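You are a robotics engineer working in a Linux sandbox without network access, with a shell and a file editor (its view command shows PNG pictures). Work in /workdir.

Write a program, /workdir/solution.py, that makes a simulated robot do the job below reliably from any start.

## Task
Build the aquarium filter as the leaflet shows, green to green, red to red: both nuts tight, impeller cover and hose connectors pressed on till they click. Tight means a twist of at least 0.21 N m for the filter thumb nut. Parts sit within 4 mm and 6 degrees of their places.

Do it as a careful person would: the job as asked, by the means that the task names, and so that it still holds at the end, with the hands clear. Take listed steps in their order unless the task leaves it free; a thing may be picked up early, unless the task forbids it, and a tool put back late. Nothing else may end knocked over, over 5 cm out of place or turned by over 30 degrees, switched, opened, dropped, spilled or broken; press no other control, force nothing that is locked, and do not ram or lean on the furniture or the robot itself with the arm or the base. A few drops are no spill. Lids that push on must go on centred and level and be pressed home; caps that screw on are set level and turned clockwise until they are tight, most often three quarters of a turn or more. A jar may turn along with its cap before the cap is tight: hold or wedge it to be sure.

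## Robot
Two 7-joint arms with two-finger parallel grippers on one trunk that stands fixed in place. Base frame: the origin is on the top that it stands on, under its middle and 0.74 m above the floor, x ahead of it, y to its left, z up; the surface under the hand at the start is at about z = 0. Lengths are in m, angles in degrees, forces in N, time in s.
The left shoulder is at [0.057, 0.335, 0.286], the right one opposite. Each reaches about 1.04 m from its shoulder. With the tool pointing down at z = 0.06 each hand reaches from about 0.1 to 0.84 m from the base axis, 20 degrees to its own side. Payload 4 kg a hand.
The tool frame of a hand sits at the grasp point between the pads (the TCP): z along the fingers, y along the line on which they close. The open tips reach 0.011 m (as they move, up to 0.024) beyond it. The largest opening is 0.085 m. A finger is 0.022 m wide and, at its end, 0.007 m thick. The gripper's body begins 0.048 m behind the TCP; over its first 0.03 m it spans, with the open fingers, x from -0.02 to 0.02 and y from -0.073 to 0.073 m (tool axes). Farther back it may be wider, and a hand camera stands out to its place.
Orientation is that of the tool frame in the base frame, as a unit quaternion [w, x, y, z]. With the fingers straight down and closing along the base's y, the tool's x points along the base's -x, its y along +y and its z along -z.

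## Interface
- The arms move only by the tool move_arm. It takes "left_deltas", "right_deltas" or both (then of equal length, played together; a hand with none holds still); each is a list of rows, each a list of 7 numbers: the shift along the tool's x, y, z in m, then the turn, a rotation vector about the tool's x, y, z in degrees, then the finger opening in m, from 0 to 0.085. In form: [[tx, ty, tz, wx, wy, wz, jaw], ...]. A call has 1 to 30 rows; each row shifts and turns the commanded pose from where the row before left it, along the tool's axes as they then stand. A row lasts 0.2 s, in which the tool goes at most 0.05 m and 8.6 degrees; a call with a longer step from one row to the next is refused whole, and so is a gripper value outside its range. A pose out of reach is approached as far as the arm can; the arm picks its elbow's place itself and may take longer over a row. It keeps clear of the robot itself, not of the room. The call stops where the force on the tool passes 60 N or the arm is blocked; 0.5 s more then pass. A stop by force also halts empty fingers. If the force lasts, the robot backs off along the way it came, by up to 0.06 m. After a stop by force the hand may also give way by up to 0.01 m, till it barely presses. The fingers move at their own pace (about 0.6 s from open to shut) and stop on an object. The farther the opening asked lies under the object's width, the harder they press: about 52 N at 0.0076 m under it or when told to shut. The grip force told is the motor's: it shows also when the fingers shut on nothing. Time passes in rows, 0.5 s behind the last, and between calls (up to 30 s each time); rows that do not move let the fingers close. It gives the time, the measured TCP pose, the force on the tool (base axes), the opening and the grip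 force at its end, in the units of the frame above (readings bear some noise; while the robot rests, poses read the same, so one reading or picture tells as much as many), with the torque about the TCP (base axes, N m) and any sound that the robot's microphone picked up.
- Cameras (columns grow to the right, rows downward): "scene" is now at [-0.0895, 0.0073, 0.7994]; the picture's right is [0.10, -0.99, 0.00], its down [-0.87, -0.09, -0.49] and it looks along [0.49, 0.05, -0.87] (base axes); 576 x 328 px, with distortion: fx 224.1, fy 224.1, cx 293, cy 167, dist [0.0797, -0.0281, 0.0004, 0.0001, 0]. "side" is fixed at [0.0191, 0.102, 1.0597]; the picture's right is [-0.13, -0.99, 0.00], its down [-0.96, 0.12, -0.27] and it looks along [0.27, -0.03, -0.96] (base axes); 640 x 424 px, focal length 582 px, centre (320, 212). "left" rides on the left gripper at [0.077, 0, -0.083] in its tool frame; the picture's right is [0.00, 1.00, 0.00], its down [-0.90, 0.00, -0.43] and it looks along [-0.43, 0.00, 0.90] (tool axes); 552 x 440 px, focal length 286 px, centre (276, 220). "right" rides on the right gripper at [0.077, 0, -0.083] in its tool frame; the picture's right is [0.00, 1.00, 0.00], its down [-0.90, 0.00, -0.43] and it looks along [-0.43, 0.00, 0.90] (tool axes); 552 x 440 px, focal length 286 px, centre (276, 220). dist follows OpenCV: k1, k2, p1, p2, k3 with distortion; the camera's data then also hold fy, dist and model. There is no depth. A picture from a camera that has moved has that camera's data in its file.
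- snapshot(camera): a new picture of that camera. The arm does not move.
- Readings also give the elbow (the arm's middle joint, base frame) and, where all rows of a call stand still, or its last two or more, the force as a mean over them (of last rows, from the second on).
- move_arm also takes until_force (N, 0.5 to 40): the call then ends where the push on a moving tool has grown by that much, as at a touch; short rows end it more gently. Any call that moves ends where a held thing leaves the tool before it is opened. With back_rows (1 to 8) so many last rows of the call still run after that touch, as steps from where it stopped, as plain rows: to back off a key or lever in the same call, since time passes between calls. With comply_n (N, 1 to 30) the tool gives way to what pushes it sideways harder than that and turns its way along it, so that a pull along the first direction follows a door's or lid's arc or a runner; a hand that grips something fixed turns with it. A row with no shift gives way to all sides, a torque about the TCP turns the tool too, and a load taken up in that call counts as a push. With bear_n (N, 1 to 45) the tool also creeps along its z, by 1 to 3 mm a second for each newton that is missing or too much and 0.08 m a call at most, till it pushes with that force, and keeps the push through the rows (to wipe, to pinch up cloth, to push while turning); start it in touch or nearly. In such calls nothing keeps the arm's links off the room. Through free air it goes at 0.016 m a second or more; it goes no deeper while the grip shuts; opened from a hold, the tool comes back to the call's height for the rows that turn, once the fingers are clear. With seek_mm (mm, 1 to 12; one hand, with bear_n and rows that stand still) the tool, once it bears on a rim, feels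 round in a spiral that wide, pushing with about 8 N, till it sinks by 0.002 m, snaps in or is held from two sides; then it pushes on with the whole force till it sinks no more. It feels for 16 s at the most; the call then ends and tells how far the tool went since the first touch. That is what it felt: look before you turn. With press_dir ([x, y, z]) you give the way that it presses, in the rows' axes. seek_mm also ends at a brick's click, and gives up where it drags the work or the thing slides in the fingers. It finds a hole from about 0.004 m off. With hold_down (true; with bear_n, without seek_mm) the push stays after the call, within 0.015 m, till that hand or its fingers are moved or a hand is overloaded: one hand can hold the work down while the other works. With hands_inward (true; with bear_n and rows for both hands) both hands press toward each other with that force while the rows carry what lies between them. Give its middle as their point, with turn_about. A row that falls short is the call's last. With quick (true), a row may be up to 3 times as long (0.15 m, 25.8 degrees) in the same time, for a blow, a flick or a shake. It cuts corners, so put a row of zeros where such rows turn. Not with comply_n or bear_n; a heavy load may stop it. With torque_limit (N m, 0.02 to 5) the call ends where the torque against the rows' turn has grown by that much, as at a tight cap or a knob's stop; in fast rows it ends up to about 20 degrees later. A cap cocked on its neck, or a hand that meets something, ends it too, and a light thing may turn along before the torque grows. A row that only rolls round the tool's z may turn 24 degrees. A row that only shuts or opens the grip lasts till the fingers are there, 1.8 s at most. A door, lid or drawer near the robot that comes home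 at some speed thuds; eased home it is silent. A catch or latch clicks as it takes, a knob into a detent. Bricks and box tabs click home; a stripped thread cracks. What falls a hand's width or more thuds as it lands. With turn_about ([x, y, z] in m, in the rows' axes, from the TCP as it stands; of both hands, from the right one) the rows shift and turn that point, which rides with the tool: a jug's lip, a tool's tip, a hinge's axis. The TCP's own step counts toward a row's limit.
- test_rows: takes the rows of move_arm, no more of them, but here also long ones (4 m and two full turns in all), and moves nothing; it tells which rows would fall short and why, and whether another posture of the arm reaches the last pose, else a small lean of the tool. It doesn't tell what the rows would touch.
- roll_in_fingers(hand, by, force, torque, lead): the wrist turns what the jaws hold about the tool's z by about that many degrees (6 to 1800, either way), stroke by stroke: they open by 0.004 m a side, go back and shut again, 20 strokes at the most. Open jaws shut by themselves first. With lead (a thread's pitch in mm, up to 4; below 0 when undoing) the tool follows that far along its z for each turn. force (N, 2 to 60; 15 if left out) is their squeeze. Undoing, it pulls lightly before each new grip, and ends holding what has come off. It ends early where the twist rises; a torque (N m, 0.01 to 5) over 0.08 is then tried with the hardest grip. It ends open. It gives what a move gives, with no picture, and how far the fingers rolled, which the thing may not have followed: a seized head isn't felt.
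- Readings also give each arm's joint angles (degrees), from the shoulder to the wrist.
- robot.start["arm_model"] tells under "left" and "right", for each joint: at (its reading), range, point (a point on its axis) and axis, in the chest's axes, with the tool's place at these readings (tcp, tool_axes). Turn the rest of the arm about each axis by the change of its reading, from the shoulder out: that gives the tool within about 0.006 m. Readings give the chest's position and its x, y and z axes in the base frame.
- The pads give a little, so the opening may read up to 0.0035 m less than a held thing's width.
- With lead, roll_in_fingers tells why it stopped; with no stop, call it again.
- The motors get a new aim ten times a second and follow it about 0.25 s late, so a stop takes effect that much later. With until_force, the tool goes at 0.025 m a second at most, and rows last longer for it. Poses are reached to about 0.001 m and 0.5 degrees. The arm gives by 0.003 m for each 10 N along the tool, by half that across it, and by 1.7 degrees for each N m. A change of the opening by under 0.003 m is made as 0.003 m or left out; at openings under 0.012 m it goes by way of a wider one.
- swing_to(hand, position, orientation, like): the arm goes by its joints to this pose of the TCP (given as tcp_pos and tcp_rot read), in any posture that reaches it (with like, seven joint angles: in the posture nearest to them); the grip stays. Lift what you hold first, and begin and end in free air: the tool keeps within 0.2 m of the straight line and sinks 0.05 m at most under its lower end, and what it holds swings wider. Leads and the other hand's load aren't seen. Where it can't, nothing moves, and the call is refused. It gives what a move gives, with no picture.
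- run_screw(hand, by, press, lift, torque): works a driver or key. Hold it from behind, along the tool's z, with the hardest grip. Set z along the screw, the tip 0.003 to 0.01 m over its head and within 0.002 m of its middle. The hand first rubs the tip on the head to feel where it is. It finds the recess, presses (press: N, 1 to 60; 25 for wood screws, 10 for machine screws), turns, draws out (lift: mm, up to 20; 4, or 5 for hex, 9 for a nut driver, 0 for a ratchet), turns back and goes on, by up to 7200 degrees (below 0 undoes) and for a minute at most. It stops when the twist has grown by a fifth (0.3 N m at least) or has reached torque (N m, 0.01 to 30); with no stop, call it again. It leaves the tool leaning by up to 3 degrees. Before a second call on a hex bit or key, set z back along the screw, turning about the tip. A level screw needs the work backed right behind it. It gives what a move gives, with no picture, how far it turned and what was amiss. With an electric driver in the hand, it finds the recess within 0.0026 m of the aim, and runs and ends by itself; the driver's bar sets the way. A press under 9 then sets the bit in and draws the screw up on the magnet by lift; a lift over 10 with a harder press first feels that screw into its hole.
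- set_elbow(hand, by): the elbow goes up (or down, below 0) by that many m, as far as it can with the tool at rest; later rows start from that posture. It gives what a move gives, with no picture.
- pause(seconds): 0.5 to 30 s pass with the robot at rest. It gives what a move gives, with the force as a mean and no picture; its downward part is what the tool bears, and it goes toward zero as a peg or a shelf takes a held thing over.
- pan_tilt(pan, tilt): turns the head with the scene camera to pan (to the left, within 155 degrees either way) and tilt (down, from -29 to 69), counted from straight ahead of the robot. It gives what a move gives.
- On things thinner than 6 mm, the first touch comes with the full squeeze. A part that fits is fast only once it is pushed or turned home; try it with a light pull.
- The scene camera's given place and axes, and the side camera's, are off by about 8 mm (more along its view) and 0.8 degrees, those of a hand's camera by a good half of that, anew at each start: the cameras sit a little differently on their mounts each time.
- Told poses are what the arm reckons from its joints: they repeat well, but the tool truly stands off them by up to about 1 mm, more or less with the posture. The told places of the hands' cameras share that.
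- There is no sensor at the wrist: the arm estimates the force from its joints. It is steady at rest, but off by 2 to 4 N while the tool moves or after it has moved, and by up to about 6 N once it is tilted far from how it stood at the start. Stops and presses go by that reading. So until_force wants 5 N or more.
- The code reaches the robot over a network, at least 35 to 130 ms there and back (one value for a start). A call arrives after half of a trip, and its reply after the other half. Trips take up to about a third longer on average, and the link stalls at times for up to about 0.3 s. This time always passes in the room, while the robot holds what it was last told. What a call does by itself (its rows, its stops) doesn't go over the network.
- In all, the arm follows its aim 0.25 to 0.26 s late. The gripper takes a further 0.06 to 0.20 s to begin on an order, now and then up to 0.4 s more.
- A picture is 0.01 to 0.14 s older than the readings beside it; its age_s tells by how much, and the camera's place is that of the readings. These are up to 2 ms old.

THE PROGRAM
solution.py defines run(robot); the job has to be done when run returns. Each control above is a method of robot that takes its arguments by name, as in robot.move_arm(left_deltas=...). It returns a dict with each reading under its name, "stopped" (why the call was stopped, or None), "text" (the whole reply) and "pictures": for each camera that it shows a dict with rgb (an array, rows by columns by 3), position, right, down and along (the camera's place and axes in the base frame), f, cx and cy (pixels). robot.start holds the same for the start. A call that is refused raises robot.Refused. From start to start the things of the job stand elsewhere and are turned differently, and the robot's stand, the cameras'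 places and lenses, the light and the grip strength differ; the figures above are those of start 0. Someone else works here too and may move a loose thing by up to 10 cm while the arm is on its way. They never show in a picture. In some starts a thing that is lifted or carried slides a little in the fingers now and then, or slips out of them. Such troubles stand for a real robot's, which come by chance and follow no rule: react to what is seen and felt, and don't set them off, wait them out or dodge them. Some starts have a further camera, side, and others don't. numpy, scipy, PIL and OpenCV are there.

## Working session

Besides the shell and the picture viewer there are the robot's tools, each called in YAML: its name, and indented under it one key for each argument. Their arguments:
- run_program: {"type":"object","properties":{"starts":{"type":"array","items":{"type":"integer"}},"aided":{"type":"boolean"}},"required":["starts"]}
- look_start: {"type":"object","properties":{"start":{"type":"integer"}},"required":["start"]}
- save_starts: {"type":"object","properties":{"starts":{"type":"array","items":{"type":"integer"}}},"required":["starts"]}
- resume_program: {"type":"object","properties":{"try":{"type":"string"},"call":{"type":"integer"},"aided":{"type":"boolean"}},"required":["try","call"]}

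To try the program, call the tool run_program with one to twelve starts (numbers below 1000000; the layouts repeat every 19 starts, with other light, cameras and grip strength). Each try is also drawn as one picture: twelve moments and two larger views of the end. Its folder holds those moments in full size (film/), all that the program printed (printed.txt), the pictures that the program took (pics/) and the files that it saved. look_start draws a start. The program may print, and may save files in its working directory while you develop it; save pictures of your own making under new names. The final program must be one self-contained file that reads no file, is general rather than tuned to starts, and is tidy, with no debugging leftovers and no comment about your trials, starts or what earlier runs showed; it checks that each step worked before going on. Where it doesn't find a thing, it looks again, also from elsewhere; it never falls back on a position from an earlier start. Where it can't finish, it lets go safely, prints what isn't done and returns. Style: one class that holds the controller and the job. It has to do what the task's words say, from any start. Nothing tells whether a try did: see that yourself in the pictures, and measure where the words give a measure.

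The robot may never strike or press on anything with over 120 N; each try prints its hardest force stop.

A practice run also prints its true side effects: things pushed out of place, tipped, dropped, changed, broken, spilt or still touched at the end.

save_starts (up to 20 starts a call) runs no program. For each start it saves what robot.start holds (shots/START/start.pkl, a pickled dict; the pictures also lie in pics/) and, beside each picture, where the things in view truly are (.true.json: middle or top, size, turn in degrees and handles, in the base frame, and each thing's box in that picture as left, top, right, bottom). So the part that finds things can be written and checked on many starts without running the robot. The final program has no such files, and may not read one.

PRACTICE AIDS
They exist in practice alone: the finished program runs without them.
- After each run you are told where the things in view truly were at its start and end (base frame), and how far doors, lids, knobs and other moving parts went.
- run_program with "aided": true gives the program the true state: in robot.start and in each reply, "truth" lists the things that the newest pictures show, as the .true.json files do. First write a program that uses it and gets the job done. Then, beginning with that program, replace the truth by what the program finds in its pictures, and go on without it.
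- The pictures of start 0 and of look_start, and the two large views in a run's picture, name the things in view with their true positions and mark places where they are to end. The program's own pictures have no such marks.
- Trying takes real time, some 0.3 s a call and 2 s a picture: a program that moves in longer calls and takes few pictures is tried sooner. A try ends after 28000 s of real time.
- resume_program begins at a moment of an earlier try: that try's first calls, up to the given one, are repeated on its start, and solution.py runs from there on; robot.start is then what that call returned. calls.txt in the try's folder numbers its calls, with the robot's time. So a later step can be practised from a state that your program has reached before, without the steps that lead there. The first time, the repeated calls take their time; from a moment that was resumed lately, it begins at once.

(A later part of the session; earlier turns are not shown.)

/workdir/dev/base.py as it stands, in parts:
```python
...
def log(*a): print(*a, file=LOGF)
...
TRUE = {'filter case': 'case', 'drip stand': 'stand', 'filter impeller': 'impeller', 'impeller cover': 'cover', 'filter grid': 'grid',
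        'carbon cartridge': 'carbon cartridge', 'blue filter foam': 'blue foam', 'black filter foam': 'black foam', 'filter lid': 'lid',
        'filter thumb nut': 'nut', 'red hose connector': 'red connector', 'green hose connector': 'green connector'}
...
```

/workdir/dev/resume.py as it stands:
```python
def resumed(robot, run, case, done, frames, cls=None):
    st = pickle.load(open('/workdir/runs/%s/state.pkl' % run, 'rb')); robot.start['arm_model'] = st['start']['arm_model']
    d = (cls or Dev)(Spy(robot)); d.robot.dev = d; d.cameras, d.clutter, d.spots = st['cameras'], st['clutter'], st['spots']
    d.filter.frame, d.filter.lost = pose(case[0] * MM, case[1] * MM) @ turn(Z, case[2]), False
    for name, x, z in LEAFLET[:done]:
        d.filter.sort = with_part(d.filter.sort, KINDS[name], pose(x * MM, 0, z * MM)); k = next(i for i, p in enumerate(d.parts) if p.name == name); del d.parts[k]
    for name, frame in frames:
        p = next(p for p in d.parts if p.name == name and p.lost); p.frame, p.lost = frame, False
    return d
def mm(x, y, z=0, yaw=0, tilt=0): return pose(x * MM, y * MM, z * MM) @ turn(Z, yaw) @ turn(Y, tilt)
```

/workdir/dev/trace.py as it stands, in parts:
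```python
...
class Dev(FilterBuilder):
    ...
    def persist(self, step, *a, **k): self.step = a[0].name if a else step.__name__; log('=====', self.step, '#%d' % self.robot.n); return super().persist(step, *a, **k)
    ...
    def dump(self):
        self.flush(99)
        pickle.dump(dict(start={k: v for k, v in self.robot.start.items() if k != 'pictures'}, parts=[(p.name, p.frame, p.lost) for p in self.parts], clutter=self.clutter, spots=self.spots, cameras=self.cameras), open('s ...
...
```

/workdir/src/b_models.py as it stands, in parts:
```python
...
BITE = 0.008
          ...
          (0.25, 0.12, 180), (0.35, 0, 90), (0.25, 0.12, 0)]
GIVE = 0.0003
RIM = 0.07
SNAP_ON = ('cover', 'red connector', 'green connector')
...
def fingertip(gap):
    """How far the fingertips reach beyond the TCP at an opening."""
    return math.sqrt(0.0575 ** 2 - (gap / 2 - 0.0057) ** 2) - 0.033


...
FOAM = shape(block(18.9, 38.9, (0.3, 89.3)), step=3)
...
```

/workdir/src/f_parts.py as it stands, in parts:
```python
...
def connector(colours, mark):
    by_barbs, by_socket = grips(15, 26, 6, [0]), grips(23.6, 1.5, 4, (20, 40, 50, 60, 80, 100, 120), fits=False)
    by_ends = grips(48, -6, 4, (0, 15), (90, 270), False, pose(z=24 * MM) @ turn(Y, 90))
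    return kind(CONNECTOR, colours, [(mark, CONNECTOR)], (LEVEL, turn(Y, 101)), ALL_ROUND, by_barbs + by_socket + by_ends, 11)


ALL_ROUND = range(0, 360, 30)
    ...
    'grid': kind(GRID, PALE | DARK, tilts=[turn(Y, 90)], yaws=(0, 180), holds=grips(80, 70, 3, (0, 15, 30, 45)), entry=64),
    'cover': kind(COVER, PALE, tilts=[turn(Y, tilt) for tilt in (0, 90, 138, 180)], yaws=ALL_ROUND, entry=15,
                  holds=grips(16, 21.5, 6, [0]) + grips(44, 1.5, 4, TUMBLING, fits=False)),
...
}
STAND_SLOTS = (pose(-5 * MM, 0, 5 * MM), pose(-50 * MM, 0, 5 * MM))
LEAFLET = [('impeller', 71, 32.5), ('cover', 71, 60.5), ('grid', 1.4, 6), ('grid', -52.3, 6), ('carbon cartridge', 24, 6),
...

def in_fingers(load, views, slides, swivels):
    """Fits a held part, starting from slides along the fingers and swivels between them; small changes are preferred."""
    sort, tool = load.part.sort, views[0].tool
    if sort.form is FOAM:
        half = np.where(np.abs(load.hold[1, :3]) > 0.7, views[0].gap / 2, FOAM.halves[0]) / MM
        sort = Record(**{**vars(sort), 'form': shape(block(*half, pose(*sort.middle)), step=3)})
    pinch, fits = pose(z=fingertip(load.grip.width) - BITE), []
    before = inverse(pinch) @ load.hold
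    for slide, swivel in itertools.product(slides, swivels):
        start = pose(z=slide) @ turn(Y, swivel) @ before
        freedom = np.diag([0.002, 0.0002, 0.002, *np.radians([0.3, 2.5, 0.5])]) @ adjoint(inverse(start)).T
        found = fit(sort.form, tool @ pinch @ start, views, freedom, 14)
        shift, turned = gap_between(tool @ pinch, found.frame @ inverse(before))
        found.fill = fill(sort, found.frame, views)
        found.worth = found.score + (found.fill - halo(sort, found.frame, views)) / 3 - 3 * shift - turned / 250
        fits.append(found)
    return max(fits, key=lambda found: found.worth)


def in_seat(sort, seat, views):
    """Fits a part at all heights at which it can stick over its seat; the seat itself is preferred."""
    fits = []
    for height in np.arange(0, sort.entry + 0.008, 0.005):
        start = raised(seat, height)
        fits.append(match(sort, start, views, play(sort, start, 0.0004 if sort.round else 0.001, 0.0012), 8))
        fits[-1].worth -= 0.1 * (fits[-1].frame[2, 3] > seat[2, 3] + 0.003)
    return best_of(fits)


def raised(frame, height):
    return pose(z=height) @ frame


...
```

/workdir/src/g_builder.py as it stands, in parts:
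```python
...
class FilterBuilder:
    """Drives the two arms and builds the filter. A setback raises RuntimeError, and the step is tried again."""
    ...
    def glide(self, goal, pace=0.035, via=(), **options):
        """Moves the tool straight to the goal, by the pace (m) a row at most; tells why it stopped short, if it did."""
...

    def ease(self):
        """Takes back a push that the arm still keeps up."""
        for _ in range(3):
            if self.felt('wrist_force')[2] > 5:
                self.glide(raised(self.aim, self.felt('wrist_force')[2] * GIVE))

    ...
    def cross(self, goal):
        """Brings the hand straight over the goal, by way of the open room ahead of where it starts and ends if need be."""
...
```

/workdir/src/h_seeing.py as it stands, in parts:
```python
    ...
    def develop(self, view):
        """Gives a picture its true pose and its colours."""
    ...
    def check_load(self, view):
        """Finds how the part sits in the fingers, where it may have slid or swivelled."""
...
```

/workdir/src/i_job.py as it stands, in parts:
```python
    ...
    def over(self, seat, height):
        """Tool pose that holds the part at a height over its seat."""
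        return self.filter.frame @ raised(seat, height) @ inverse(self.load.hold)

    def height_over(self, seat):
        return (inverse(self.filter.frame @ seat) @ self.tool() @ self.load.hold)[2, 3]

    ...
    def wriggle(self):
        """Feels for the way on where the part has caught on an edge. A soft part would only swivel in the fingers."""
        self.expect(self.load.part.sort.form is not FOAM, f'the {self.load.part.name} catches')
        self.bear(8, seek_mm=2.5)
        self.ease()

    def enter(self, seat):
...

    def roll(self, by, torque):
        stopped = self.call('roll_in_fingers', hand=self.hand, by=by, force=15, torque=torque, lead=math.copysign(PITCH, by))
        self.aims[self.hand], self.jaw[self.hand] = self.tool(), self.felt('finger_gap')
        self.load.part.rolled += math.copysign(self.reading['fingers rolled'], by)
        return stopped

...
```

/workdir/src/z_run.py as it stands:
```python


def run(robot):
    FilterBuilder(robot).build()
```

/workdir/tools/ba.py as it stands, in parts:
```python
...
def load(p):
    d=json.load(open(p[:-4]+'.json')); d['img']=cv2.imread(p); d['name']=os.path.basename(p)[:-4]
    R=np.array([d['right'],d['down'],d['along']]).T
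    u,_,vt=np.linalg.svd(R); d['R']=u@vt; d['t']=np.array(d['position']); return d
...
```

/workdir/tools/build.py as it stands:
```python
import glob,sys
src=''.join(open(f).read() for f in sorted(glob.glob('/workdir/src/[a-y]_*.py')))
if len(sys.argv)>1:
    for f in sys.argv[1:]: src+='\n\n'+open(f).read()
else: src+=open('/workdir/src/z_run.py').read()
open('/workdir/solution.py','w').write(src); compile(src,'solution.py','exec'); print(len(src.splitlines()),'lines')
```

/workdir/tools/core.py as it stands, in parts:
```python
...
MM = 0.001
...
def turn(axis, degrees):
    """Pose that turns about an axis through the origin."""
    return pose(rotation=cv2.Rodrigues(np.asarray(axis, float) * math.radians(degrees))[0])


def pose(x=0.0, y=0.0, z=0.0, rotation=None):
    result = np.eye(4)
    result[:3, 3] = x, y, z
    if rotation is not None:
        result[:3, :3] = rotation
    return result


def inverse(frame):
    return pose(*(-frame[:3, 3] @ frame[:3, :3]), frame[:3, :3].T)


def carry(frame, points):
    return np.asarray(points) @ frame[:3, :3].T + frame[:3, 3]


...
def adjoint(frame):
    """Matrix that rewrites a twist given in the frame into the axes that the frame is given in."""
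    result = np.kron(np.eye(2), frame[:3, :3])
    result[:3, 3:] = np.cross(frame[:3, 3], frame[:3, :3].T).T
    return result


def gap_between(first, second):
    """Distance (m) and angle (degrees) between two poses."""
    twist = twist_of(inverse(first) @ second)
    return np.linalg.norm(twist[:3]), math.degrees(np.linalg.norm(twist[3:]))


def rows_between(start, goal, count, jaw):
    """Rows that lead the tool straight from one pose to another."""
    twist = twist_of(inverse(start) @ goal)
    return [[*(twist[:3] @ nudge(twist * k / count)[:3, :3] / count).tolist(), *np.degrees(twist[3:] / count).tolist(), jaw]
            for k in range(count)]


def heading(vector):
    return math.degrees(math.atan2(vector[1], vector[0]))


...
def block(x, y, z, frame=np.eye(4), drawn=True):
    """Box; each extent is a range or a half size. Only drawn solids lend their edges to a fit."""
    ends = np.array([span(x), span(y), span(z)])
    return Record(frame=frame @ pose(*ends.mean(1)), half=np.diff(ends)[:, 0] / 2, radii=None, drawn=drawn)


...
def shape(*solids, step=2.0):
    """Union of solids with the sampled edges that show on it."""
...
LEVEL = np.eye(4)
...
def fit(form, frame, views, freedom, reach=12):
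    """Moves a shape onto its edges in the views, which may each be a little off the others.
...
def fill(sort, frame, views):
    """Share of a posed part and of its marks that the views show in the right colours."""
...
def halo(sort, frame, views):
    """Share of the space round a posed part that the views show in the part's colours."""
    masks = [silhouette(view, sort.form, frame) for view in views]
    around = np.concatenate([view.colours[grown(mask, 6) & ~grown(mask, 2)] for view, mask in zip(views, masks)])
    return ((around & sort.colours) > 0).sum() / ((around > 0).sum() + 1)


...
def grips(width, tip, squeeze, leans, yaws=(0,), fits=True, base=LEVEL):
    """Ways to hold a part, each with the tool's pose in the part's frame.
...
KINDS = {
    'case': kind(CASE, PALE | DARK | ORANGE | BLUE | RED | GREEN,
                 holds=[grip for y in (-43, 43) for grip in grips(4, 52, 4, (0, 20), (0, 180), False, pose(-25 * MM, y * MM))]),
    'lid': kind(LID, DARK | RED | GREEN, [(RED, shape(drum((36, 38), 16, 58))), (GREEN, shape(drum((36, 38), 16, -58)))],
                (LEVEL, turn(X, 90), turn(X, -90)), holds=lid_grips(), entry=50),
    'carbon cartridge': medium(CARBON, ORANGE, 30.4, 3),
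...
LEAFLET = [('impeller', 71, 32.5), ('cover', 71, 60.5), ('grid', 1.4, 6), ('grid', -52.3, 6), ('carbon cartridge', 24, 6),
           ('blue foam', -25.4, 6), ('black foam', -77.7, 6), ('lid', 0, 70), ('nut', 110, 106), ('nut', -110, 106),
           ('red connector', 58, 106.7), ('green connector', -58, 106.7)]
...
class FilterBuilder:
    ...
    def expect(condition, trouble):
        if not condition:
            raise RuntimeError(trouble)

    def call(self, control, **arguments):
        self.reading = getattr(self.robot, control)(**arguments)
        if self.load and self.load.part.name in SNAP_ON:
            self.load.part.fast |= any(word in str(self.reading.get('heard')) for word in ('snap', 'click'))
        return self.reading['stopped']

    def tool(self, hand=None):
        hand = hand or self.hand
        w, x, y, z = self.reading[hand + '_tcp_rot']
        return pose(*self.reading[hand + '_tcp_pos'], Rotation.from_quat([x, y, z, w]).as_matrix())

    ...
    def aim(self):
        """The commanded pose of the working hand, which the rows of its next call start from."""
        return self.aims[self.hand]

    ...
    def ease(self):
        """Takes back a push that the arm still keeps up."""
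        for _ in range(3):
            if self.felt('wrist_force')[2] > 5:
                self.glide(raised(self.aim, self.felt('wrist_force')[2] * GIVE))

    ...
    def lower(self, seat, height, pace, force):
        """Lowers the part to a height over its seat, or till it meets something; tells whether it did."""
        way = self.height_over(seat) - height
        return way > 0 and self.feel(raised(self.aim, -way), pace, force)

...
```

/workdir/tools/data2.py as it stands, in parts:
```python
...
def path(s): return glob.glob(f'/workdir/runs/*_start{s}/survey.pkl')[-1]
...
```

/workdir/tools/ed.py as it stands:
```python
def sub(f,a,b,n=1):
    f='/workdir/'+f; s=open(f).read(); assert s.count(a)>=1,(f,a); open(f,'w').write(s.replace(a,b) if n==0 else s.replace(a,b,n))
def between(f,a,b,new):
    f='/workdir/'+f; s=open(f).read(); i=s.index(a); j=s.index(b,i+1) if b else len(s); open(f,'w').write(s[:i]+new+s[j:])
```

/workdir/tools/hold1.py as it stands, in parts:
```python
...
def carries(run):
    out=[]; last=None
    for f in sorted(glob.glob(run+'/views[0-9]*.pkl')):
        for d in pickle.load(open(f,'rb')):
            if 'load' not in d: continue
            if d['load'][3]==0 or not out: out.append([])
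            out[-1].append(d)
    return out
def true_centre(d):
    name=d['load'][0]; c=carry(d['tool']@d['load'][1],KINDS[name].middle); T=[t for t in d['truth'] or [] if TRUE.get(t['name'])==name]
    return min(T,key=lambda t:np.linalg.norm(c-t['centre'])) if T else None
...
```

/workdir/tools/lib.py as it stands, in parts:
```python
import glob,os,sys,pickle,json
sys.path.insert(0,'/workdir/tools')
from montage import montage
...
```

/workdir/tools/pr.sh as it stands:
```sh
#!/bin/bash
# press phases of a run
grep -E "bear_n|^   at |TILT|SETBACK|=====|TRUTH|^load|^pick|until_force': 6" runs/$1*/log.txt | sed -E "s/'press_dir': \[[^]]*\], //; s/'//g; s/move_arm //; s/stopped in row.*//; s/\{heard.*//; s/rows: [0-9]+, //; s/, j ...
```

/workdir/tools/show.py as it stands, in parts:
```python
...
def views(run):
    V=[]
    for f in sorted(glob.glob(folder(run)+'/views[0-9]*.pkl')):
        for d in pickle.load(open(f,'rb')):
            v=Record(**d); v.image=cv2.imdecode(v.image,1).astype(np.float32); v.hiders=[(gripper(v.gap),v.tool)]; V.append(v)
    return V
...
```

```bash
cd /workdir && tools/pr.sh 024 170 | sed 's/, sum: \[0.0, 0.0, 0.0, 0.0, 0.0, 0.0\]//'
```

```text
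===== red connector #0
pick red connector right lean 0 fits cost 2.7 cpu 3
SETBACK #5 the red connector is not where it was
pick red connector right lean 50 w24 cost 1.1 cpu 8
load red connector  (1.94 0.07 1.82 | 0.15 0.06 0.51) ERR 0.9 0.6 0.4 tilt 92/91
load red connector  (-0.26 -0.06 0.37 | 0.01 0.20 0.02) ERR 0.7 -0.1 0.8 tilt 0/1
   #61 t2216 r {until_force: 6, sum: [-6.9, -0.1, 5.8, 0.0, 0.0, 0.0]} -> [323.1, -462.6, 26.4] F [0.0, -1.2, 3.4] M [0.35, -0.29, 0.08] gap 24.0 16N STOP 
   TRUTH #62 red hose connector now [0.309, -0.47, 0.024] -5.0 0 was [0.297, -0.449, 0.012]
pick red connector right lean 0 fits cost 2.7 cpu 9
load red connector  (0.21 0.05 -1.32 | 0.04 0.85 -0.00) ERR -0.6 -0.0 1.2 tilt 1/0
load red connector  (0.42 -0.02 -0.13 | 0.02 -0.50 -0.00) ERR 0.3 0.5 0.4 tilt 0/1
load red connector  (0.52 -0.05 -0.41 | -0.01 -0.85 -0.01) ERR 0.1 0.7 1.0 tilt 1/0
   at (1.24 0.08 15.48 | 0.11 -0.19 -0.02)
   #88 t2259 r {until_force: 6, sum: [-0.1, -0.0, 11.5, 0.0, 0.0, 0.0]} -> [204.2, -192.3, 146.5] F [0.3, 2.2, 0.6] M [-0.16, 0.03, 0.26] gap 23.6 43N STOP 
   at (0.88 0.06 11.48 | 0.11 -0.19 -0.02)
   #89 t2267 r {bear_n: 8, seek_mm: 2.5} -> [205.4, -191.6, 141.9] F [-1.3, 1.2, 1.5] M [0.19, 0.22, 0.12] gap 23.6 43N STOP the righ
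   at (-0.40 0.08 6.89 | -0.91 -0.20 0.09)
   #90 t2268 r {until_force: 6, sum: [-0.0, 0.1, 6.9, 0.0, 0.0, 0.0]} -> [205.4, -191.6, 141.9] F [0.9, 0.3, 2.1] M [0.16, 0.22, 0.14] gap 23.6 43N STOP 
   #91 t2270 r {bear_n: 15} -> [205.5, -191.5, 141.5] F [-3.1, -1.4, 13.9] M [0.13, 0.27, 0.12] gap 23.6 42N   
   at (-0.42 0.10 6.48 | -0.91 -0.45 0.14)
TILT [([0.206, -0.191, 0.136], 1)]
   #93 t2272 r {bear_n: 25} -> [205.3, -191.6, 140.6] F [-4.4, -3.7, 25.9] M [0.13, 0.28, 0.06] gap 23.6 43N   
   at (-0.19 0.05 5.58 | -0.81 -0.50 0.09)
TILT [([0.206, -0.191, 0.135], 1)]
   #95 t2273 r {bear_n: 35} -> [205.8, -191.2, 136.4] F [-2.9, -4.0, 26.0] M [0.03, 0.17, 0.05] gap 23.6 43N  heard: snap 
   at (-0.89 0.31 1.38 | -0.61 -0.35 0.14)
TILT [([0.206, -0.191, 0.131], 2)]
   #97 t2275 r {bear_n: 40} -> [205.9, -191.1, 132.8] F [-2.1, -5.4, 35.9] M [0.17, 0.14, 0.0] gap 23.6 42N   
   at (-1.11 0.30 -2.21 | -0.66 -0.19 -0.12)
TILT [([0.206, -0.191, 0.13], 2)]
   #99 t2277 r {bear_n: 45} -> [205.9, -190.6, 129.8] F [-4.2, -5.4, 44.2] M [-0.1, -0.11, 0.09] gap 23.6 43N   
   at (-1.45 0.23 -5.22 | -0.20 -0.30 0.09)
TILT [([0.206, -0.191, 0.13], 1)]
   at (-1.32 0.17 -5.32 | -0.14 -0.45 0.09)
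TILT [-4.1, -7.6, 56.4]
   at (0.26 0.74 -5.12 | -0.55 -0.25 0.24)
   TRUTH #103 red hose connector now [0.205, -0.193, 0.13] 79.0 1 was [0.309, -0.47, 0.024]
===== green connector #105
pick green connector right lean 40 w24 cost 2.6 cpu 16
load green connector  (0.43 -0.06 -0.07 | -0.05 -0.08 0.12) ERR -0.7 -0.3 0.3 tilt 100/101
load green connector  (1.30 0.04 -3.69 | -0.00 1.88 -0.00) ERR 3.3 1.8 1.6 tilt 2/3 BAD
   #154 t2394 r {until_force: 6, sum: [6.0, 0.0, 6.7, 0.0, 0.0, 0.0]} -> [256.7, -495.9, 27.4] F [1.1, -0.7, 0.3] M [0.17, 0.13, 0.08] gap 24.0 17N STOP 
   TRUTH #155 green hose connector now [0.247, -0.502, 0.024] 30.0 0 was [0.166, -0.449, 0.011]
pick green connector right lean 0 fits cost 3.3 cpu 17
load green connector  (0.56 0.07 -1.18 | 0.11 0.57 -0.00) ERR 0.0 0.0 0.6 tilt 1/0
load green connector  (0.48 -0.00 -0.30 | 0.06 -0.31 -0.00) ERR 0.7 1.1 0.6 tilt 0/1
load green connector  (-0.12 -0.07 0.03 | -0.12 -0.01 -0.00) ERR 0.4 0.2 0.7 tilt 0/0
   at (0.64 0.02 15.56 | 0.04 0.16 0.13)
   #181 t2434 r {until_force: 6, sum: [0.0, -0.0, 11.6, 0.0, 0.0, 0.0]} -> [218.3, -78.2, 144.9] F [-1.0, -0.4, 1.9] M [0.23, -0.2, 0.18] gap 23.6 42N STOP 
   at (-0.32 0.30 9.45 | 0.04 0.16 0.13)
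   #182 t2451 r {bear_n: 8, seek_mm: 2.5} -> [218.0, -77.6, 141.0] F [6.6, -9.5, 9.7] M [-0.15, -0.24, 0.22] gap 23.6 43N  the right 
   at (-0.41 -2.03 5.65 | 0.60 -0.25 0.49)
   #185 t2454 r {until_force: 6, sum: [0.0, -0.1, 5.6, 0.0, 0.0, 0.0]} -> [216.4, -76.4, 141.1] F [0.4, -0.3, 1.6] M [0.06, 0.01, 0.14] gap 23.6 43N STOP 
   #186 t2456 r {bear_n: 15} -> [216.4, -76.4, 141.1] F [-1.2, -3.0, 15.0] M [-0.01, 0.05, 0.13] gap 23.6 43N   
   at (-0.41 -2.03 5.65 | 0.60 -0.25 0.38)
TILT [([0.217, -0.076, 0.135], 1)]
   #188 t2457 r {bear_n: 25} -> [216.3, -76.4, 141.0] F [-2.1, -4.6, 23.0] M [-0.07, 0.07, 0.13] gap 23.6 43N   
   at (-0.32 -2.05 5.55 | 0.71 -0.30 0.38)
TILT [([0.217, -0.076, 0.135], 1)]
   #190 t2459 r {bear_n: 35} -> [217.1, -75.6, 138.9] F [-1.7, -6.8, 34.0] M [-0.04, 0.03, 0.04] gap 23.6 43N   
   at (-1.67 -1.84 3.46 | 0.81 0.16 0.28)
TILT [([0.218, -0.074, 0.134], 8)]
   #192 t2461 r {bear_n: 40} -> [217.3, -75.1, 136.2] F [-1.4, -4.5, 38.6] M [-0.19, 0.02, -0.03] gap 23.6 43N   
   at (-2.24 -1.96 0.76 | 0.86 0.27 0.28)
TILT [([0.218, -0.073, 0.134], 9)]
   #194 t2462 r {bear_n: 45} -> [217.5, -75.0, 129.9] F [-2.6, -5.9, 44.2] M [-0.04, -0.08, 0.2] gap 23.6 43N  heard: snap 
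   at (-2.44 -1.99 -5.54 | 0.60 0.27 0.28)
TILT [([0.218, -0.074, 0.131], 7)]
   at (-2.52 -2.01 -5.64 | 0.55 0.42 0.28)
TILT [-3.0, -7.3, 50.5]
   at (-2.53 -1.96 -5.64 | 0.50 0.32 0.28)
   TRUTH #199 green hose connector now [0.218, -0.074, 0.131] 118.0 7 was [0.247, -0.502, 0.024]
```

```bash
cd /workdir; cat > dev/exp7.py <<'E'
for n in ('red connector', 'green connector'):
    KINDS[n].grips[0] = grips(15, 22.5, 10, [0])[0]
class Exp(Dev):
    def bear(self, force, shift=(0, 0), **options):
        jaw = self.jaw[self.hand]
        inward = turn(Z, heading(self.chains[self.hand].points[0] - self.aim[:3, 3]))[:3, 0]
        way = (0.27 * inward * (not options) - Z); way /= np.linalg.norm(way)
        rows = rows_between(self.aim, pose(*shift) @ self.aim, 1, jaw) + rows_between(LEVEL, LEVEL, 4, jaw)
        self.call('move_arm', **{self.hand + '_deltas': rows}, bear_n=force, press_dir=(way @ self.aim[:3, :3]).tolist(), **options)
        self.aims[self.hand] = self.tool()
    def press_home(self, seat):
        part = self.load.part
        self.lower(seat, 0, MM, 6); log('TILT tool y', heading(self.aim[:3, 1]))
        for force in (10, 20, 25, 30, 35, 40, 45, 45):
            if not part.fast:
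                self.bear(force)
                t = self.robot.snapshot(camera=self.hand)['truth']; log('TILT', [(q['centre'], q['tilt']) for q in t if TRUE.get(q['name']) == part.name])
        self.ease()
        self.expect(part.fast, f'the {part.name} does not click')
def run(robot):
    d = resumed(robot, '021_start103', (211, -134, -97.1), 10, [('stand', mm(242, 136.6, 0, -85.8)), ('red connector', mm(340, -319)), ('green connector', mm(179, -428.5, 15.8, 236, 101))], Exp)
    d.hand = 'right'
    try:
        for name, x, z in LEAFLET[10:]:
            p = next(p for p in d.parts if p.name == name); p.lost = True
            d.persist(d.install, p, pose(x * MM, 0, z * MM), tries=3)
    except Exception: log(traceback.format_exc()); print(traceback.format_exc()[-500:])
    d.dump()
E
python3 tools/build.py dev/base.py dev/trace.py dev/resume.py dev/exp7.py
```

```text
2020 lines
```

resume_program:
  try: "021_start103"
  call: 851
  aided: true

```text
start 103: the program ran to its end; ended at 2600 s after 279 calls; force stops 0; side effects: af green is still touched; picture: runs/025_start103/film.png
truly, at the start (base frame, m): filter case middle [0.177, -0.155, 0.06], turned -108.0 degrees; filter impeller middle [0.402, 0.121, 0.022], turned 111.0 degrees; filter grid middle [0.238, 0.185, 0.05], turned -86.0 degrees; filter grid middle [0.242, 0.14, 0.05], turned -86.0 degrees; black filter foam middle [0.115, 0.051, 0.045], turned -23.0 degrees; blue filter foam middle [0.399, -0.05, 0.045], turned 6.0 degrees; carbon cartridge middle [0.412, 0.194, 0.045], turned -78.0 degrees; filter lid middle [0.382, -0.266, 0.028], turned -79.0 degrees; impeller cover middle [0.14, -0.344, 0.017], turned 90.0 degrees; filter thumb nut middle [0.21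, -0.33, 0.009], turned -49.0 degrees; filter thumb nut middle [0.264, -0.363, 0.009], turned -25.0 degrees; green hose connector middle [0.166, -0.449, 0.011], turned -124.0 degrees; red hose connector middle [0.292, -0.422, 0.011], turned -4.0 degrees; aquarium filter leaflet middle [0.579, -0.073, 0.133], turned -91.0 degrees
truly, at the end (base frame, m): filter case middle [0.212, -0.116, 0.088], turned -97.0 degrees; filter lid middle [0.212, -0.126, 0.125], turned -97.0 degrees; filter thumb nut middle [0.223, -0.024, 0.168], turned -22.0 degrees; filter thumb nut middle [0.395, -0.238, 0.009], turned -110.0 degrees; green hose connector middle [0.22, -0.075, 0.176], turned 171.0 degrees; red hose connector middle [0.204, -0.189, 0.141], turned 78.0 degrees; drip stand middle [0.242, 0.136, 0.013], turned -86.0 degrees; aquarium filter leaflet middle [0.579, -0.073, 0.133], turned -91.0 degrees
```

```bash
cd /workdir && tools/pr.sh 025 170 | sed 's/, sum: \[0.0, 0.0, 0.0, 0.0, 0.0, 0.0\]//; s/M \[[^]]*\] //'; grep -h seek_mm runs/025*/log.txt | sed 's/.*gap//' | cut -c1-400
```

```text
===== red connector #0
pick red connector right lean 50 w24 cost 1.1 cpu 6
load red connector  (2.36 -0.03 2.04 | -0.00 0.22 -0.01) ERR 1.3 0.3 0.1 tilt 92/91
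load red connector  (-0.20 -0.03 0.24 | -0.03 0.31 -0.13) ERR 1.0 0.2 1.3 tilt 0/1
   #54 t2203 r {until_force: 6, sum: [-6.8, 0.0, 5.8, 0.0, 0.0, 0.0]} -> [324.1, -461.9, 26.3] F [2.8, 0.2, 2.9] gap 24.0 17N STOP 
   TRUTH #55 red hose connector now [0.31, -0.47, 0.024] -5.0 0 was [0.297, -0.449, 0.012]
pick red connector right lean 0 fits cost 2.6 cpu 7
load red connector  (-0.35 -0.03 0.32 | -0.02 0.85 -0.00) ERR 0.0 0.5 0.7 tilt 1/0
load red connector  (-0.69 -0.02 0.73 | 0.01 0.67 -0.00) ERR -0.6 -0.5 -0.2 tilt 1/1
load red connector  (-0.11 0.02 0.06 | -0.01 -0.00 -0.00) ERR -0.4 0.1 -1.1 tilt 0/1
   at (-0.36 -0.06 15.35 | 0.02 0.23 0.21)
   #81 t2245 r {until_force: 6, sum: [0.3, 0.0, 11.3, 0.0, 0.0, 0.0]} -> [206.0, -190.3, 162.0] F [-0.7, -2.5, -0.1] gap 15.1 37N STOP 
   at (0.40 0.27 7.25 | 0.02 0.23 0.21)
   #82 t2252 r {bear_n: 8, seek_mm: 2.5} -> [206.9, -191.0, 160.3] F [0.7, -1.4, 1.5] gap 15.1 37N STOP the righ
   at (0.41 0.54 5.55 | -1.00 0.23 -0.06)
   #83 t2253 r {until_force: 6, sum: [0.1, 0.1, 5.6, 0.0, 0.0, 0.0]} -> [206.9, -191.0, 160.3] F [0.5, -1.3, 1.6] gap 15.1 38N STOP 
TILT tool y -37.29132401642802
   #84 t2254 r {bear_n: 10} -> [206.7, -191.0, 160.3] F [0.9, -1.2, 10.0] gap 15.1 38N   
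TILT [([0.206, -0.191, 0.137], 1)]
   #86 t2256 r {bear_n: 20} -> [206.4, -191.1, 159.4] F [-1.0, -2.2, 21.8] gap 15.1 37N   
TILT [([0.206, -0.191, 0.136], 1)]
   #88 t2258 r {bear_n: 25} -> [206.5, -191.1, 158.3] F [-0.4, -2.5, 25.4] gap 15.1 38N   
TILT [([0.206, -0.191, 0.135], 1)]
   #90 t2260 r {bear_n: 30} -> [206.4, -191.1, 158.2] F [-1.3, -3.5, 31.4] gap 15.1 37N   
TILT [([0.206, -0.191, 0.135], 1)]
   #92 t2261 r {bear_n: 35} -> [206.5, -191.3, 153.8] F [-2.1, -1.4, 29.6] gap 15.1 37N  heard: snap 
TILT [([0.206, -0.191, 0.13], 1)]
   at (0.87 0.42 -1.06 | -0.74 0.74 0.05)
   TRUTH #95 red hose connector now [0.205, -0.191, 0.13] 78.0 1 was [0.31, -0.47, 0.024]
===== green connector #97
pick green connector right lean 40 w24 cost 2.6 cpu 14
load green connector  (0.55 0.06 0.09 | 0.06 -0.68 -0.14) ERR -0.6 -0.1 0.6 tilt 100/101
load green connector  (1.61 0.05 -3.67 | 0.05 0.99 -0.12) ERR 3.4 1.9 1.3 tilt 1/2 BAD
   #144 t2372 r {until_force: 6, sum: [5.8, -0.0, 6.9, 0.0, 0.0, 0.0]} -> [256.7, -496.2, 27.6] F [-1.1, -0.5, 1.5] gap 24.0 16N STOP 
   TRUTH #145 green hose connector now [0.247, -0.502, 0.024] 29.0 0 was [0.166, -0.449, 0.011]
pick green connector right lean 0 fits cost 3.4 cpu 14
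load green connector  (-1.05 0.03 0.91 | -0.10 0.66 -0.00) ERR -0.3 -0.1 -0.7 tilt 1/0
load green connector  (-0.45 -0.04 0.34 | 0.12 0.86 0.00) ERR 0.5 -0.4 -0.9 tilt 1/1
load green connector  (-0.16 0.01 0.40 | 0.02 -0.17 -0.00) ERR 0.1 -0.7 -1.2 tilt 0/1
   at (0.09 -0.35 15.41 | -0.14 0.05 0.02)
   #171 t2412 r {until_force: 6, sum: [0.3, -0.0, 11.4, 0.0, 0.0, 0.0]} -> [219.8, -74.8, 162.7] F [1.7, -0.6, 2.9] gap 15.1 35N STOP 
   at (0.39 0.19 7.41 | -0.15 0.22 0.09)
   #172 t2429 r {bear_n: 8, seek_mm: 2.5} -> [219.6, -74.2, 158.6] F [-2.9, -2.5, 8.5] gap 15.1 35N  the right to
   at (0.03 -0.10 3.31 | -0.05 -0.02 -0.23)
   #174 t2431 r {until_force: 6, sum: [0.1, -0.0, 3.3, 0.0, 0.0, 0.0]} -> [219.5, -74.2, 158.6] F [-0.6, -1.2, 1.0] gap 15.1 35N STOP 
TILT tool y -7.3800691817814394
   #175 t2433 r {bear_n: 10} -> [219.6, -74.3, 158.6] F [-3.8, -1.2, 11.4] gap 15.1 35N   
TILT [([0.22, -0.075, 0.135], 2)]
   #177 t2434 r {bear_n: 20} -> [219.6, -74.3, 158.6] F [-3.0, -2.7, 23.9] gap 15.1 35N   
TILT [([0.22, -0.075, 0.135], 2)]
   #179 t2436 r {bear_n: 25} -> [219.6, -74.4, 158.6] F [-3.3, -2.2, 28.7] gap 15.1 35N   
TILT [([0.22, -0.075, 0.135], 2)]
   #181 t2438 r {bear_n: 30} -> [219.5, -74.5, 155.2] F [-2.2, -2.7, 25.7] gap 15.1 35N   
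TILT [([0.22, -0.075, 0.131], 2)]
   #183 t2440 r {bear_n: 35} -> [219.6, -74.9, 153.9] F [-3.0, -4.0, 36.0] gap 15.1 35N   
TILT [([0.22, -0.075, 0.13], 2)]
   #185 t2441 r {bear_n: 40} -> [219.7, -75.0, 153.8] F [-3.4, -3.7, 40.9] gap 15.1 35N   
TILT [([0.22, -0.076, 0.13], 2)]
   #187 t2443 r {bear_n: 45} -> [219.6, -75.2, 153.6] F [-2.3, -4.1, 48.1] gap 15.1 35N   
TILT [([0.219, -0.076, 0.13], 1)]
   #189 t2445 r {bear_n: 45} -> [219.6, -75.2, 153.6] F [-2.2, -4.2, 48.1] gap 15.1 35N   
TILT [([0.22, -0.076, 0.13], 1)]
SETBACK #192 the green connector does not click
   TRUTH #195 green hose connector now [0.218, -0.077, 0.13] 114.0 0 was [0.247, -0.502, 0.024]
pick green connector left lean 0 fits cost 2.2 cpu 17
   at (0.34 1.66 0.14 | 0.11 0.88 -0.04)
   #223 t2514 l {until_force: 6, sum: [-0.0, -0.0, 0.1, 0.0, 0.0, 0.0]} -> [217.5, -75.5, 153.8] F [0.6, 1.2, 4.7] gap 15.6 35N   
TILT tool y -157.21661654553444
   #224 t2516 l {bear_n: 10} -> [217.4, -75.5, 153.8] F [1.2, 1.0, 10.4] gap 15.6 34N   
TILT [([0.218, -0.077, 0.13], 0)]
   #226 t2518 l {bear_n: 20} -> [217.4, -75.5, 153.8] F [-0.2, 2.5, 21.8] gap 15.6 35N   
TILT [([0.218, -0.077, 0.13], 0)]
   #228 t2519 l {bear_n: 25} -> [217.3, -75.4, 153.7] F [0.7, 1.8, 25.1] gap 15.6 35N   
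TILT [([0.218, -0.077, 0.13], 0)]
   #230 t2521 l {bear_n: 30} -> [217.3, -75.4, 153.7] F [0.1, 3.9, 31.3] gap 15.6 35N   
TILT [([0.218, -0.077, 0.13], 0)]
   #232 t2522 l {bear_n: 35} -> [217.3, -75.3, 153.7] F [0.5, 4.1, 38.4] gap 15.6 34N   
TILT [([0.218, -0.077, 0.13], 0)]
   #234 t2524 l {bear_n: 40} -> [217.3, -75.3, 153.6] F [-0.3, 4.3, 44.0] gap 15.6 35N   
TILT [([0.218, -0.077, 0.13], 0)]
   #236 t2526 l {bear_n: 45} -> [217.3, -75.3, 153.5] F [-0.8, 5.6, 48.0] gap 15.6 35N   
TILT [([0.218, -0.077, 0.13], 0)]
   #238 t2528 l {bear_n: 45} -> [217.3, -75.3, 153.5] F [-1.1, 4.1, 47.6] gap 15.6 35N   
TILT [([0.218, -0.077, 0.13], 0)]
SETBACK #242 the green connector does not click
   TRUTH #244 filter case now [0.209, -0.129, 0.06] -96.0 0 was [0.212, -0.133, 0.06]
   TRUTH #244 filter lid now [0.21, -0.129, 0.098] -96.0 0 was [0.212, -0.133, 0.098]
   TRUTH #244 filter thumb nut now [0.22, -0.02, 0.114] -22.0 0 was [0.395, -0.238, 0.009]
   TRUTH #244 red hose connector now [0.204, -0.187, 0.13] 79.0 1 was [0.205, -0.191, 0.13]
   TRUTH #245 green hose connector now [0.216, -0.072, 0.13] 115.0 0 was [0.218, -0.077, 0.13]
pick green connector left lean 0 fits cost 1.7 cpu 19
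   TRUTH #272 filter case now [0.21, -0.118, 0.079] -96.0 10 was [0.209, -0.129, 0.06]
   TRUTH #272 filter lid now [0.21, -0.124, 0.117] -96.0 10 was [0.21, -0.129, 0.098]
   TRUTH #272 filter thumb nut now [0.22, -0.019, 0.152] -22.0 10 was [0.22, -0.02, 0.114]
   TRUTH #272 red hose connector now [0.203, -0.187, 0.139] 79.0 10 was [0.204, -0.187, 0.13]
load green connector  (-0.18 -0.04 0.70 | -0.04 -0.42 -0.00) ERR -0.7 0.7 -0.5 tilt 1/2
   TRUTH #276 filter case now [0.211, -0.114, 0.086] -96.0 13 was [0.21, -0.118, 0.079]
   TRUTH #276 filter lid now [0.211, -0.123, 0.123] -96.0 13 was [0.21, -0.124, 0.117]
   TRUTH #276 filter thumb nut now [0.221, -0.02, 0.164] -21.0 13 was [0.22, -0.019, 0.152]
   TRUTH #277 filter thumb nut now [0.222, -0.023, 0.168] -22.0 14 was [0.221, -0.02, 0.164]
   TRUTH #277 red hose connector now [0.205, -0.189, 0.142] 78.0 15 was [0.203, -0.187, 0.139]
load green connector  (0.98 0.08 1.14 | 0.22 -6.27 0.00) ERR -1.2 -0.0 -0.9 tilt 6/7
SETBACK #279 the case is not where it was
 15.1 37N STOP the right tool went since the first touch: [0.0007, -0.0008, -0.0017] | stopped in row 5 (right hand): it sank and bears again, or is held from two sides; the commanded pose is now the measured one {'the right tool went since the first touch': [0.0007, -0.0008, -0.0017]}
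 15.1 35N  the right tool went since the first touch: [0.0001, 0.0005, -0.0036] {'the right tool went since the first touch': [0.0001, 0.0005, -0.0036]}
```

```bash
cd /workdir; python3 - <<'E'
import sys; sys.path.insert(0,'/workdir/tools')
from ed import *
F='src/f_parts.py'; G='src/g_builder.py'; H='src/h_seeing.py'; I='src/i_job.py'
sub(F,"grips(15, 26, 6, [0])","grips(15, 22.5, 10, [0])")
sub(F,"by_barbs + by_socket + by_ends, 11)","by_barbs + by_socket + by_ends, 12.7)")
sub(F,"yaws=ALL_ROUND, entry=15,","yaws=ALL_ROUND, entry=10.7,")
sub(F,"STAND_SLOTS = (pose(-5 * MM, 0, 5 * MM), pose(-50 * MM, 0, 5 * MM))","STAND_SLOTS = [pose(x * MM, 0, 5 * MM) for x in (-50, -5, 5, 50)]")
between(G,"    def bear(","    def ease(",'''    def bear(self, force, shift=(0, 0), **options):
        """Pushes down with a force for a while, after a level shift. The push aims inward, as the arm bows outward under it."""
        jaw, way = self.jaw[self.hand], turn(Z, heading(self.aim[:3, 3] - self.chains[self.hand].points[0])) @ turn(Y, BOWING)
        rows = rows_between(self.aim, pose(*shift) @ self.aim, 1, jaw) + rows_between(LEVEL, LEVEL, 4, jaw)
        self.call('move_arm', **{self.hand + '_deltas': rows}, bear_n=force, press_dir=(-way[:3, 2] @ self.aim[:3, :3]).tolist(),
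                  **options)
        self.aims[self.hand] = self.tool()

''')
sub('src/b_models.py',"GIVE = 0.0003\n","GIVE, BOWING = 0.0003, 20\n")
sub(I,"""        self.bear(8, seek_mm=2.5)
        self.ease()
""","""        self.bear(8, seek_mm=2.5)
        self.glide(raised(self.aim, -0.004), MM, until_force=5)
""")
between(I,"    def press_home(","    def roll(",'''    def press_home(self, seat):
        """Presses harder and harder, holding the part straight over its seat, till it clicks or is all the way down."""
        part = self.load.part
        self.lower(seat, -0.002, MM, 6)
        axis = self.over(seat, 0)[:2, 3]
        centre = axis + np.clip(self.tool()[:2, 3] - axis, -MM, MM)
        for force in (10, 15, 20, 25, 30, 35, 40, 45, 45):
            if not part.fast:
                self.bear(force, np.clip(centre - self.tool()[:2, 3], -MM, MM))
        part.fast |= self.height_over(seat) < 0.0015
        self.ease()
        self.expect(part.fast, f'the {part.name} does not click')

''')
between(F,"def in_fingers(","def in_seat(",'''def in_fingers(load, views, slides, swivels):
    """Fits a held part, starting from downward slides and from swivels between the fingers; small changes are preferred.

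    One picture hardly shows depth, so only the first fit after a grip may also shift the part sideways.
    """
    sort, tool = load.part.sort, views[0].tool
    if sort.form is FOAM:
        half = np.where(np.abs(load.hold[1, :3]) > 0.7, views[0].gap / 2, FOAM.halves[0]) / MM
        sort = Record(**{**vars(sort), 'form': shape(block(*half, pose(*sort.middle)), step=3)})
    pinch, fits = pose(z=fingertip(load.grip.width) - BITE), []
    before, down = inverse(pinch) @ load.hold, -tool[2, :3]
    shifts = [0.002 * down, 0.0002 * Y, (0.0001 if load.score else 0.001) * np.cross(down, Y)]
    for slide, swivel in itertools.product(slides, swivels):
        start = pose(*slide * down) @ turn(Y, swivel) @ before
        freedom = block_diag(shifts, *np.radians([0.3, 2.5, 0.5])) @ adjoint(inverse(start)).T
        found = fit(sort.form, tool @ pinch @ start, views, freedom, 14)
        shift, turned = gap_between(tool @ pinch, found.frame @ inverse(before))
        found.fill = fill(sort, found.frame, views)
        found.worth = found.score + (found.fill - halo(sort, found.frame, views)) / 3 - 3 * shift - turned / 250
        fits.append(found)
    return max(fits, key=lambda found: found.worth)


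''')
E
python3 - <<'E'
import sys; sys.path.insert(0,'/workdir/tools')
from lib import *
w=turn(Z,0)@turn(Y,20); print(-w[:3,2])
E
cat > tools/hold2.py <<'E'
# replays the in-hand checks of recorded carries with the current code
from hold1 import *
res={}
for run in sorted(sum([glob.glob('/workdir/runs/%s*'%a) for a in sys.argv[1:]],[])):
    st=pickle.load(open(run+'/state.pkl','rb')); b=FilterBuilder(Record(start=st['start'])); b.cameras=st['cameras']; b.grasps=lambda:True
    for C in carries(run):
        name,hold,grip,_=C[0]['load']; part=Record(name=name,sort=KINDS[name],frame=None,lost=False); b.load=Record(part=part,hold=hold,grip=grip,score=0,hand=C[0]['hand']); txt=''; bad=False
        for d in C:
            t=true_centre(d)
            if 'held' not in d or not t: continue
            v=Record(**d); v.image=cv2.imdecode(v.image,1).astype(np.float32); b.parts=[part]+[Record(name=n,sort=KINDS[n],frame=f,lost=False) for n,f in v.others]; b.develop(v)
            try: b.check_load(v)
            except RuntimeError as e: txt+=' ASKEW'
            e,e0=[(carry(f,part.sort.middle)-t['centre'])@v.tool[:3,:3]/MM for f in (part.frame,d['held'])]; bad|=np.abs(e).max()>2.7
            txt+=' #%d(%.1f %.1f %.1f|%.2f was %.1f %.1f)'%(v.n,*e,b.load.score,e0[0],e0[2])
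            if d is not C[0]: res.setdefault((name[-9:],bool(grip.fits)),[]).append([e[0],e[2],e0[0],e0[2]])
        if bad: print(run[-8:],name,grip.lean,txt,flush=True)
for k,v in sorted(res.items()): print(k,len(v),'mean',np.mean(v,0).round(1),'sd',np.std(v,0).round(1))
E
cd tools; OMP_NUM_THREADS=1 python3 hold2.py 018 021 022 | cut -c1-260
```

```text
[-0.34202014 -0.         -0.93969262]
_start76 cover 120  #186(-10.0 0.7 4.7|0.53 was -10.8 5.4) #191(-10.1 -0.0 5.0|0.55 was -11.0 6.1)
_start76 cover 55  #211(10.2 0.4 -8.7|0.51 was 10.3 -8.8) #217(11.6 -0.5 -9.4|0.49 was 11.7 -9.5) #225(11.7 -0.0 -8.4|0.57 was 11.9 -8.5) #232(11.3 0.0 -9.0|0.57 was 11.4 -9.1) #241(11.6 0.2 -9.2|0.52 was 11.6 -9.1)
_start76 cover 55  #261(11.2 0.3 -9.8|0.44 was 11.3 -9.9) #267(11.1 -0.8 -9.7|0.56 was 11.2 -9.8) #274(11.7 0.1 -10.0|0.55 was 11.7 -9.9) #284(11.0 0.8 -9.3|0.49 was 10.9 -9.2)
_start87 black foam 0  #314(-2.3 0.4 2.9|0.78 was -2.3 2.9) #319(-2.4 -0.5 2.6|0.67 was -2.4 2.7) #322(-2.0 -0.1 2.4|0.66 was -2.0 2.4)
start108 green connector 40  #772(2.2 0.2 -3.2|0.54 was 2.3 -3.2) #777(1.8 -0.4 -3.3|0.63 was 2.0 -3.5)
_start99 impeller 75  #323(3.2 0.6 -4.4|0.61 was 0.0 -0.8) #329(1.2 0.0 -4.6|0.62 was -0.9 -2.2)
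start101 blue foam 0  #263(-1.4 -0.4 3.9|0.66 was -1.2 1.4) #268(-0.3 -0.4 1.1|0.79 was -0.4 1.2) #271(-1.4 -0.4 1.2|0.78 was -1.5 1.1)
start101 green connector 40  #568(1.4 0.6 -3.6|0.59 was 1.6 -3.9) #574(1.4 0.1 -3.8|0.64 was 1.9 -4.7)
start102 carbon cartridge 45  #205(-1.8 0.2 -2.0|0.93 was -1.8 -2.0) #210(0.1 0.5 -1.1|0.82 was -1.0 -2.7) #213(-0.3 0.6 -0.9|0.83 was -1.6 -2.6) #231(4.6 1.1 4.9|0.76 was -1.9 -1.8) #234(6.7 0.9 3.6|0.74 was -2.1 -3.1)
start102 red connector 40  #500(1.3 0.7 -2.7|0.46 was 0.6 -1.8) #510(0.5 -0.0 -2.5|0.59 was 0.8 -3.0)
start104 red connector 0  #731(0.1 1.1 -0.8|0.60 was -0.2 -0.3) #736(0.2 -0.5 -0.1|0.46 was 1.9 -4.5) #739(1.3 -0.5 -3.3|0.43 was 2.8 -5.5)
start104 green connector 0  #956(2.5 0.9 -3.5|0.46 was 1.6 -2.2) #961(2.2 -0.1 -3.9|0.53 was 3.3 -5.5) #964(2.9 -0.5 -3.9|0.40 was 4.9 -6.7) #967(2.5 -0.7 -4.4|0.43 was 4.1 -6.7)
start104 green connector 0  #1003(1.2 1.2 -3.0|0.44 was -0.5 -0.4) #1008(0.7 -0.6 -1.4|0.55 was -0.9 0.7) #1011(1.4 -0.5 -2.9|0.54 was -1.9 2.6) #1014(1.3 -0.5 -3.7|0.52 was -1.5 1.2)
start125 blue foam 0  #289(-1.4 -0.0 3.3|0.71 was -1.3 1.2) #294(0.2 -0.0 0.9|0.85 was 0.0 1.1) #297(-0.0 0.0 0.7|0.85 was -0.1 0.8)
start127 black foam 0  #454(-1.9 0.8 2.4|0.82 was -1.9 2.4) #459(-1.9 0.2 3.0|0.72 was -1.9 3.0) #462(-1.7 0.2 2.7|0.67 was -1.6 2.7)
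('blue foam', True) 32 mean [-1.1  1.3 -1.1  1.3] sd [0.6 0.5 0.6 0.5]
('cartridge', True) 37 mean [-0.2  0.9 -0.7  0.5] sd [1.5 1.1 0.5 1.2]
('connector', False) 36 mean [ 0.  -0.9  0.1 -1. ] sd [0.7 1.  1.  1.5]
('connector', True) 68 mean [-0.2  0.  -0.  -0.2] sd [0.9 1.4 1.7 2.6]
('cover', False) 19 mean [ 3.8 -3.8  3.8 -3.8] sd [6.2 4.4 6.4 4.5]
('cover', True) 40 mean [ 0.7 -1.2  0.8 -1.3] sd [0.6 0.6 0.5 0.6]
('grid', True) 70 mean [-0.  -0.4  0.  -0.5] sd [0.5 0.6 0.5 0.5]
('impeller', False) 10 mean [ 0.1 -0.6  0.  -0.5] sd [0.5 1.5 0.6 0.9]
('impeller', True) 38 mean [-0.4  0.2 -0.4  0.1] sd [0.5 0.6 0.5 0.6]
('lack foam', True) 32 mean [-1.3  1.6 -1.4  1.6] sd [0.6 0.6 0.6 0.6]
('lid', True) 30 mean [ 0.1 -0.2  0.1 -0.2] sd [0.5 0.5 0.5 0.5]
('nut', False) 5 mean [-0.1 -0.8 -0.1 -0.7] sd [0.6 0.7 0.6 0.7]
('nut', True) 62 mean [-0.4 -0.3 -0.  -0.7] sd [0.7 0.8 0.6 0.7]
```

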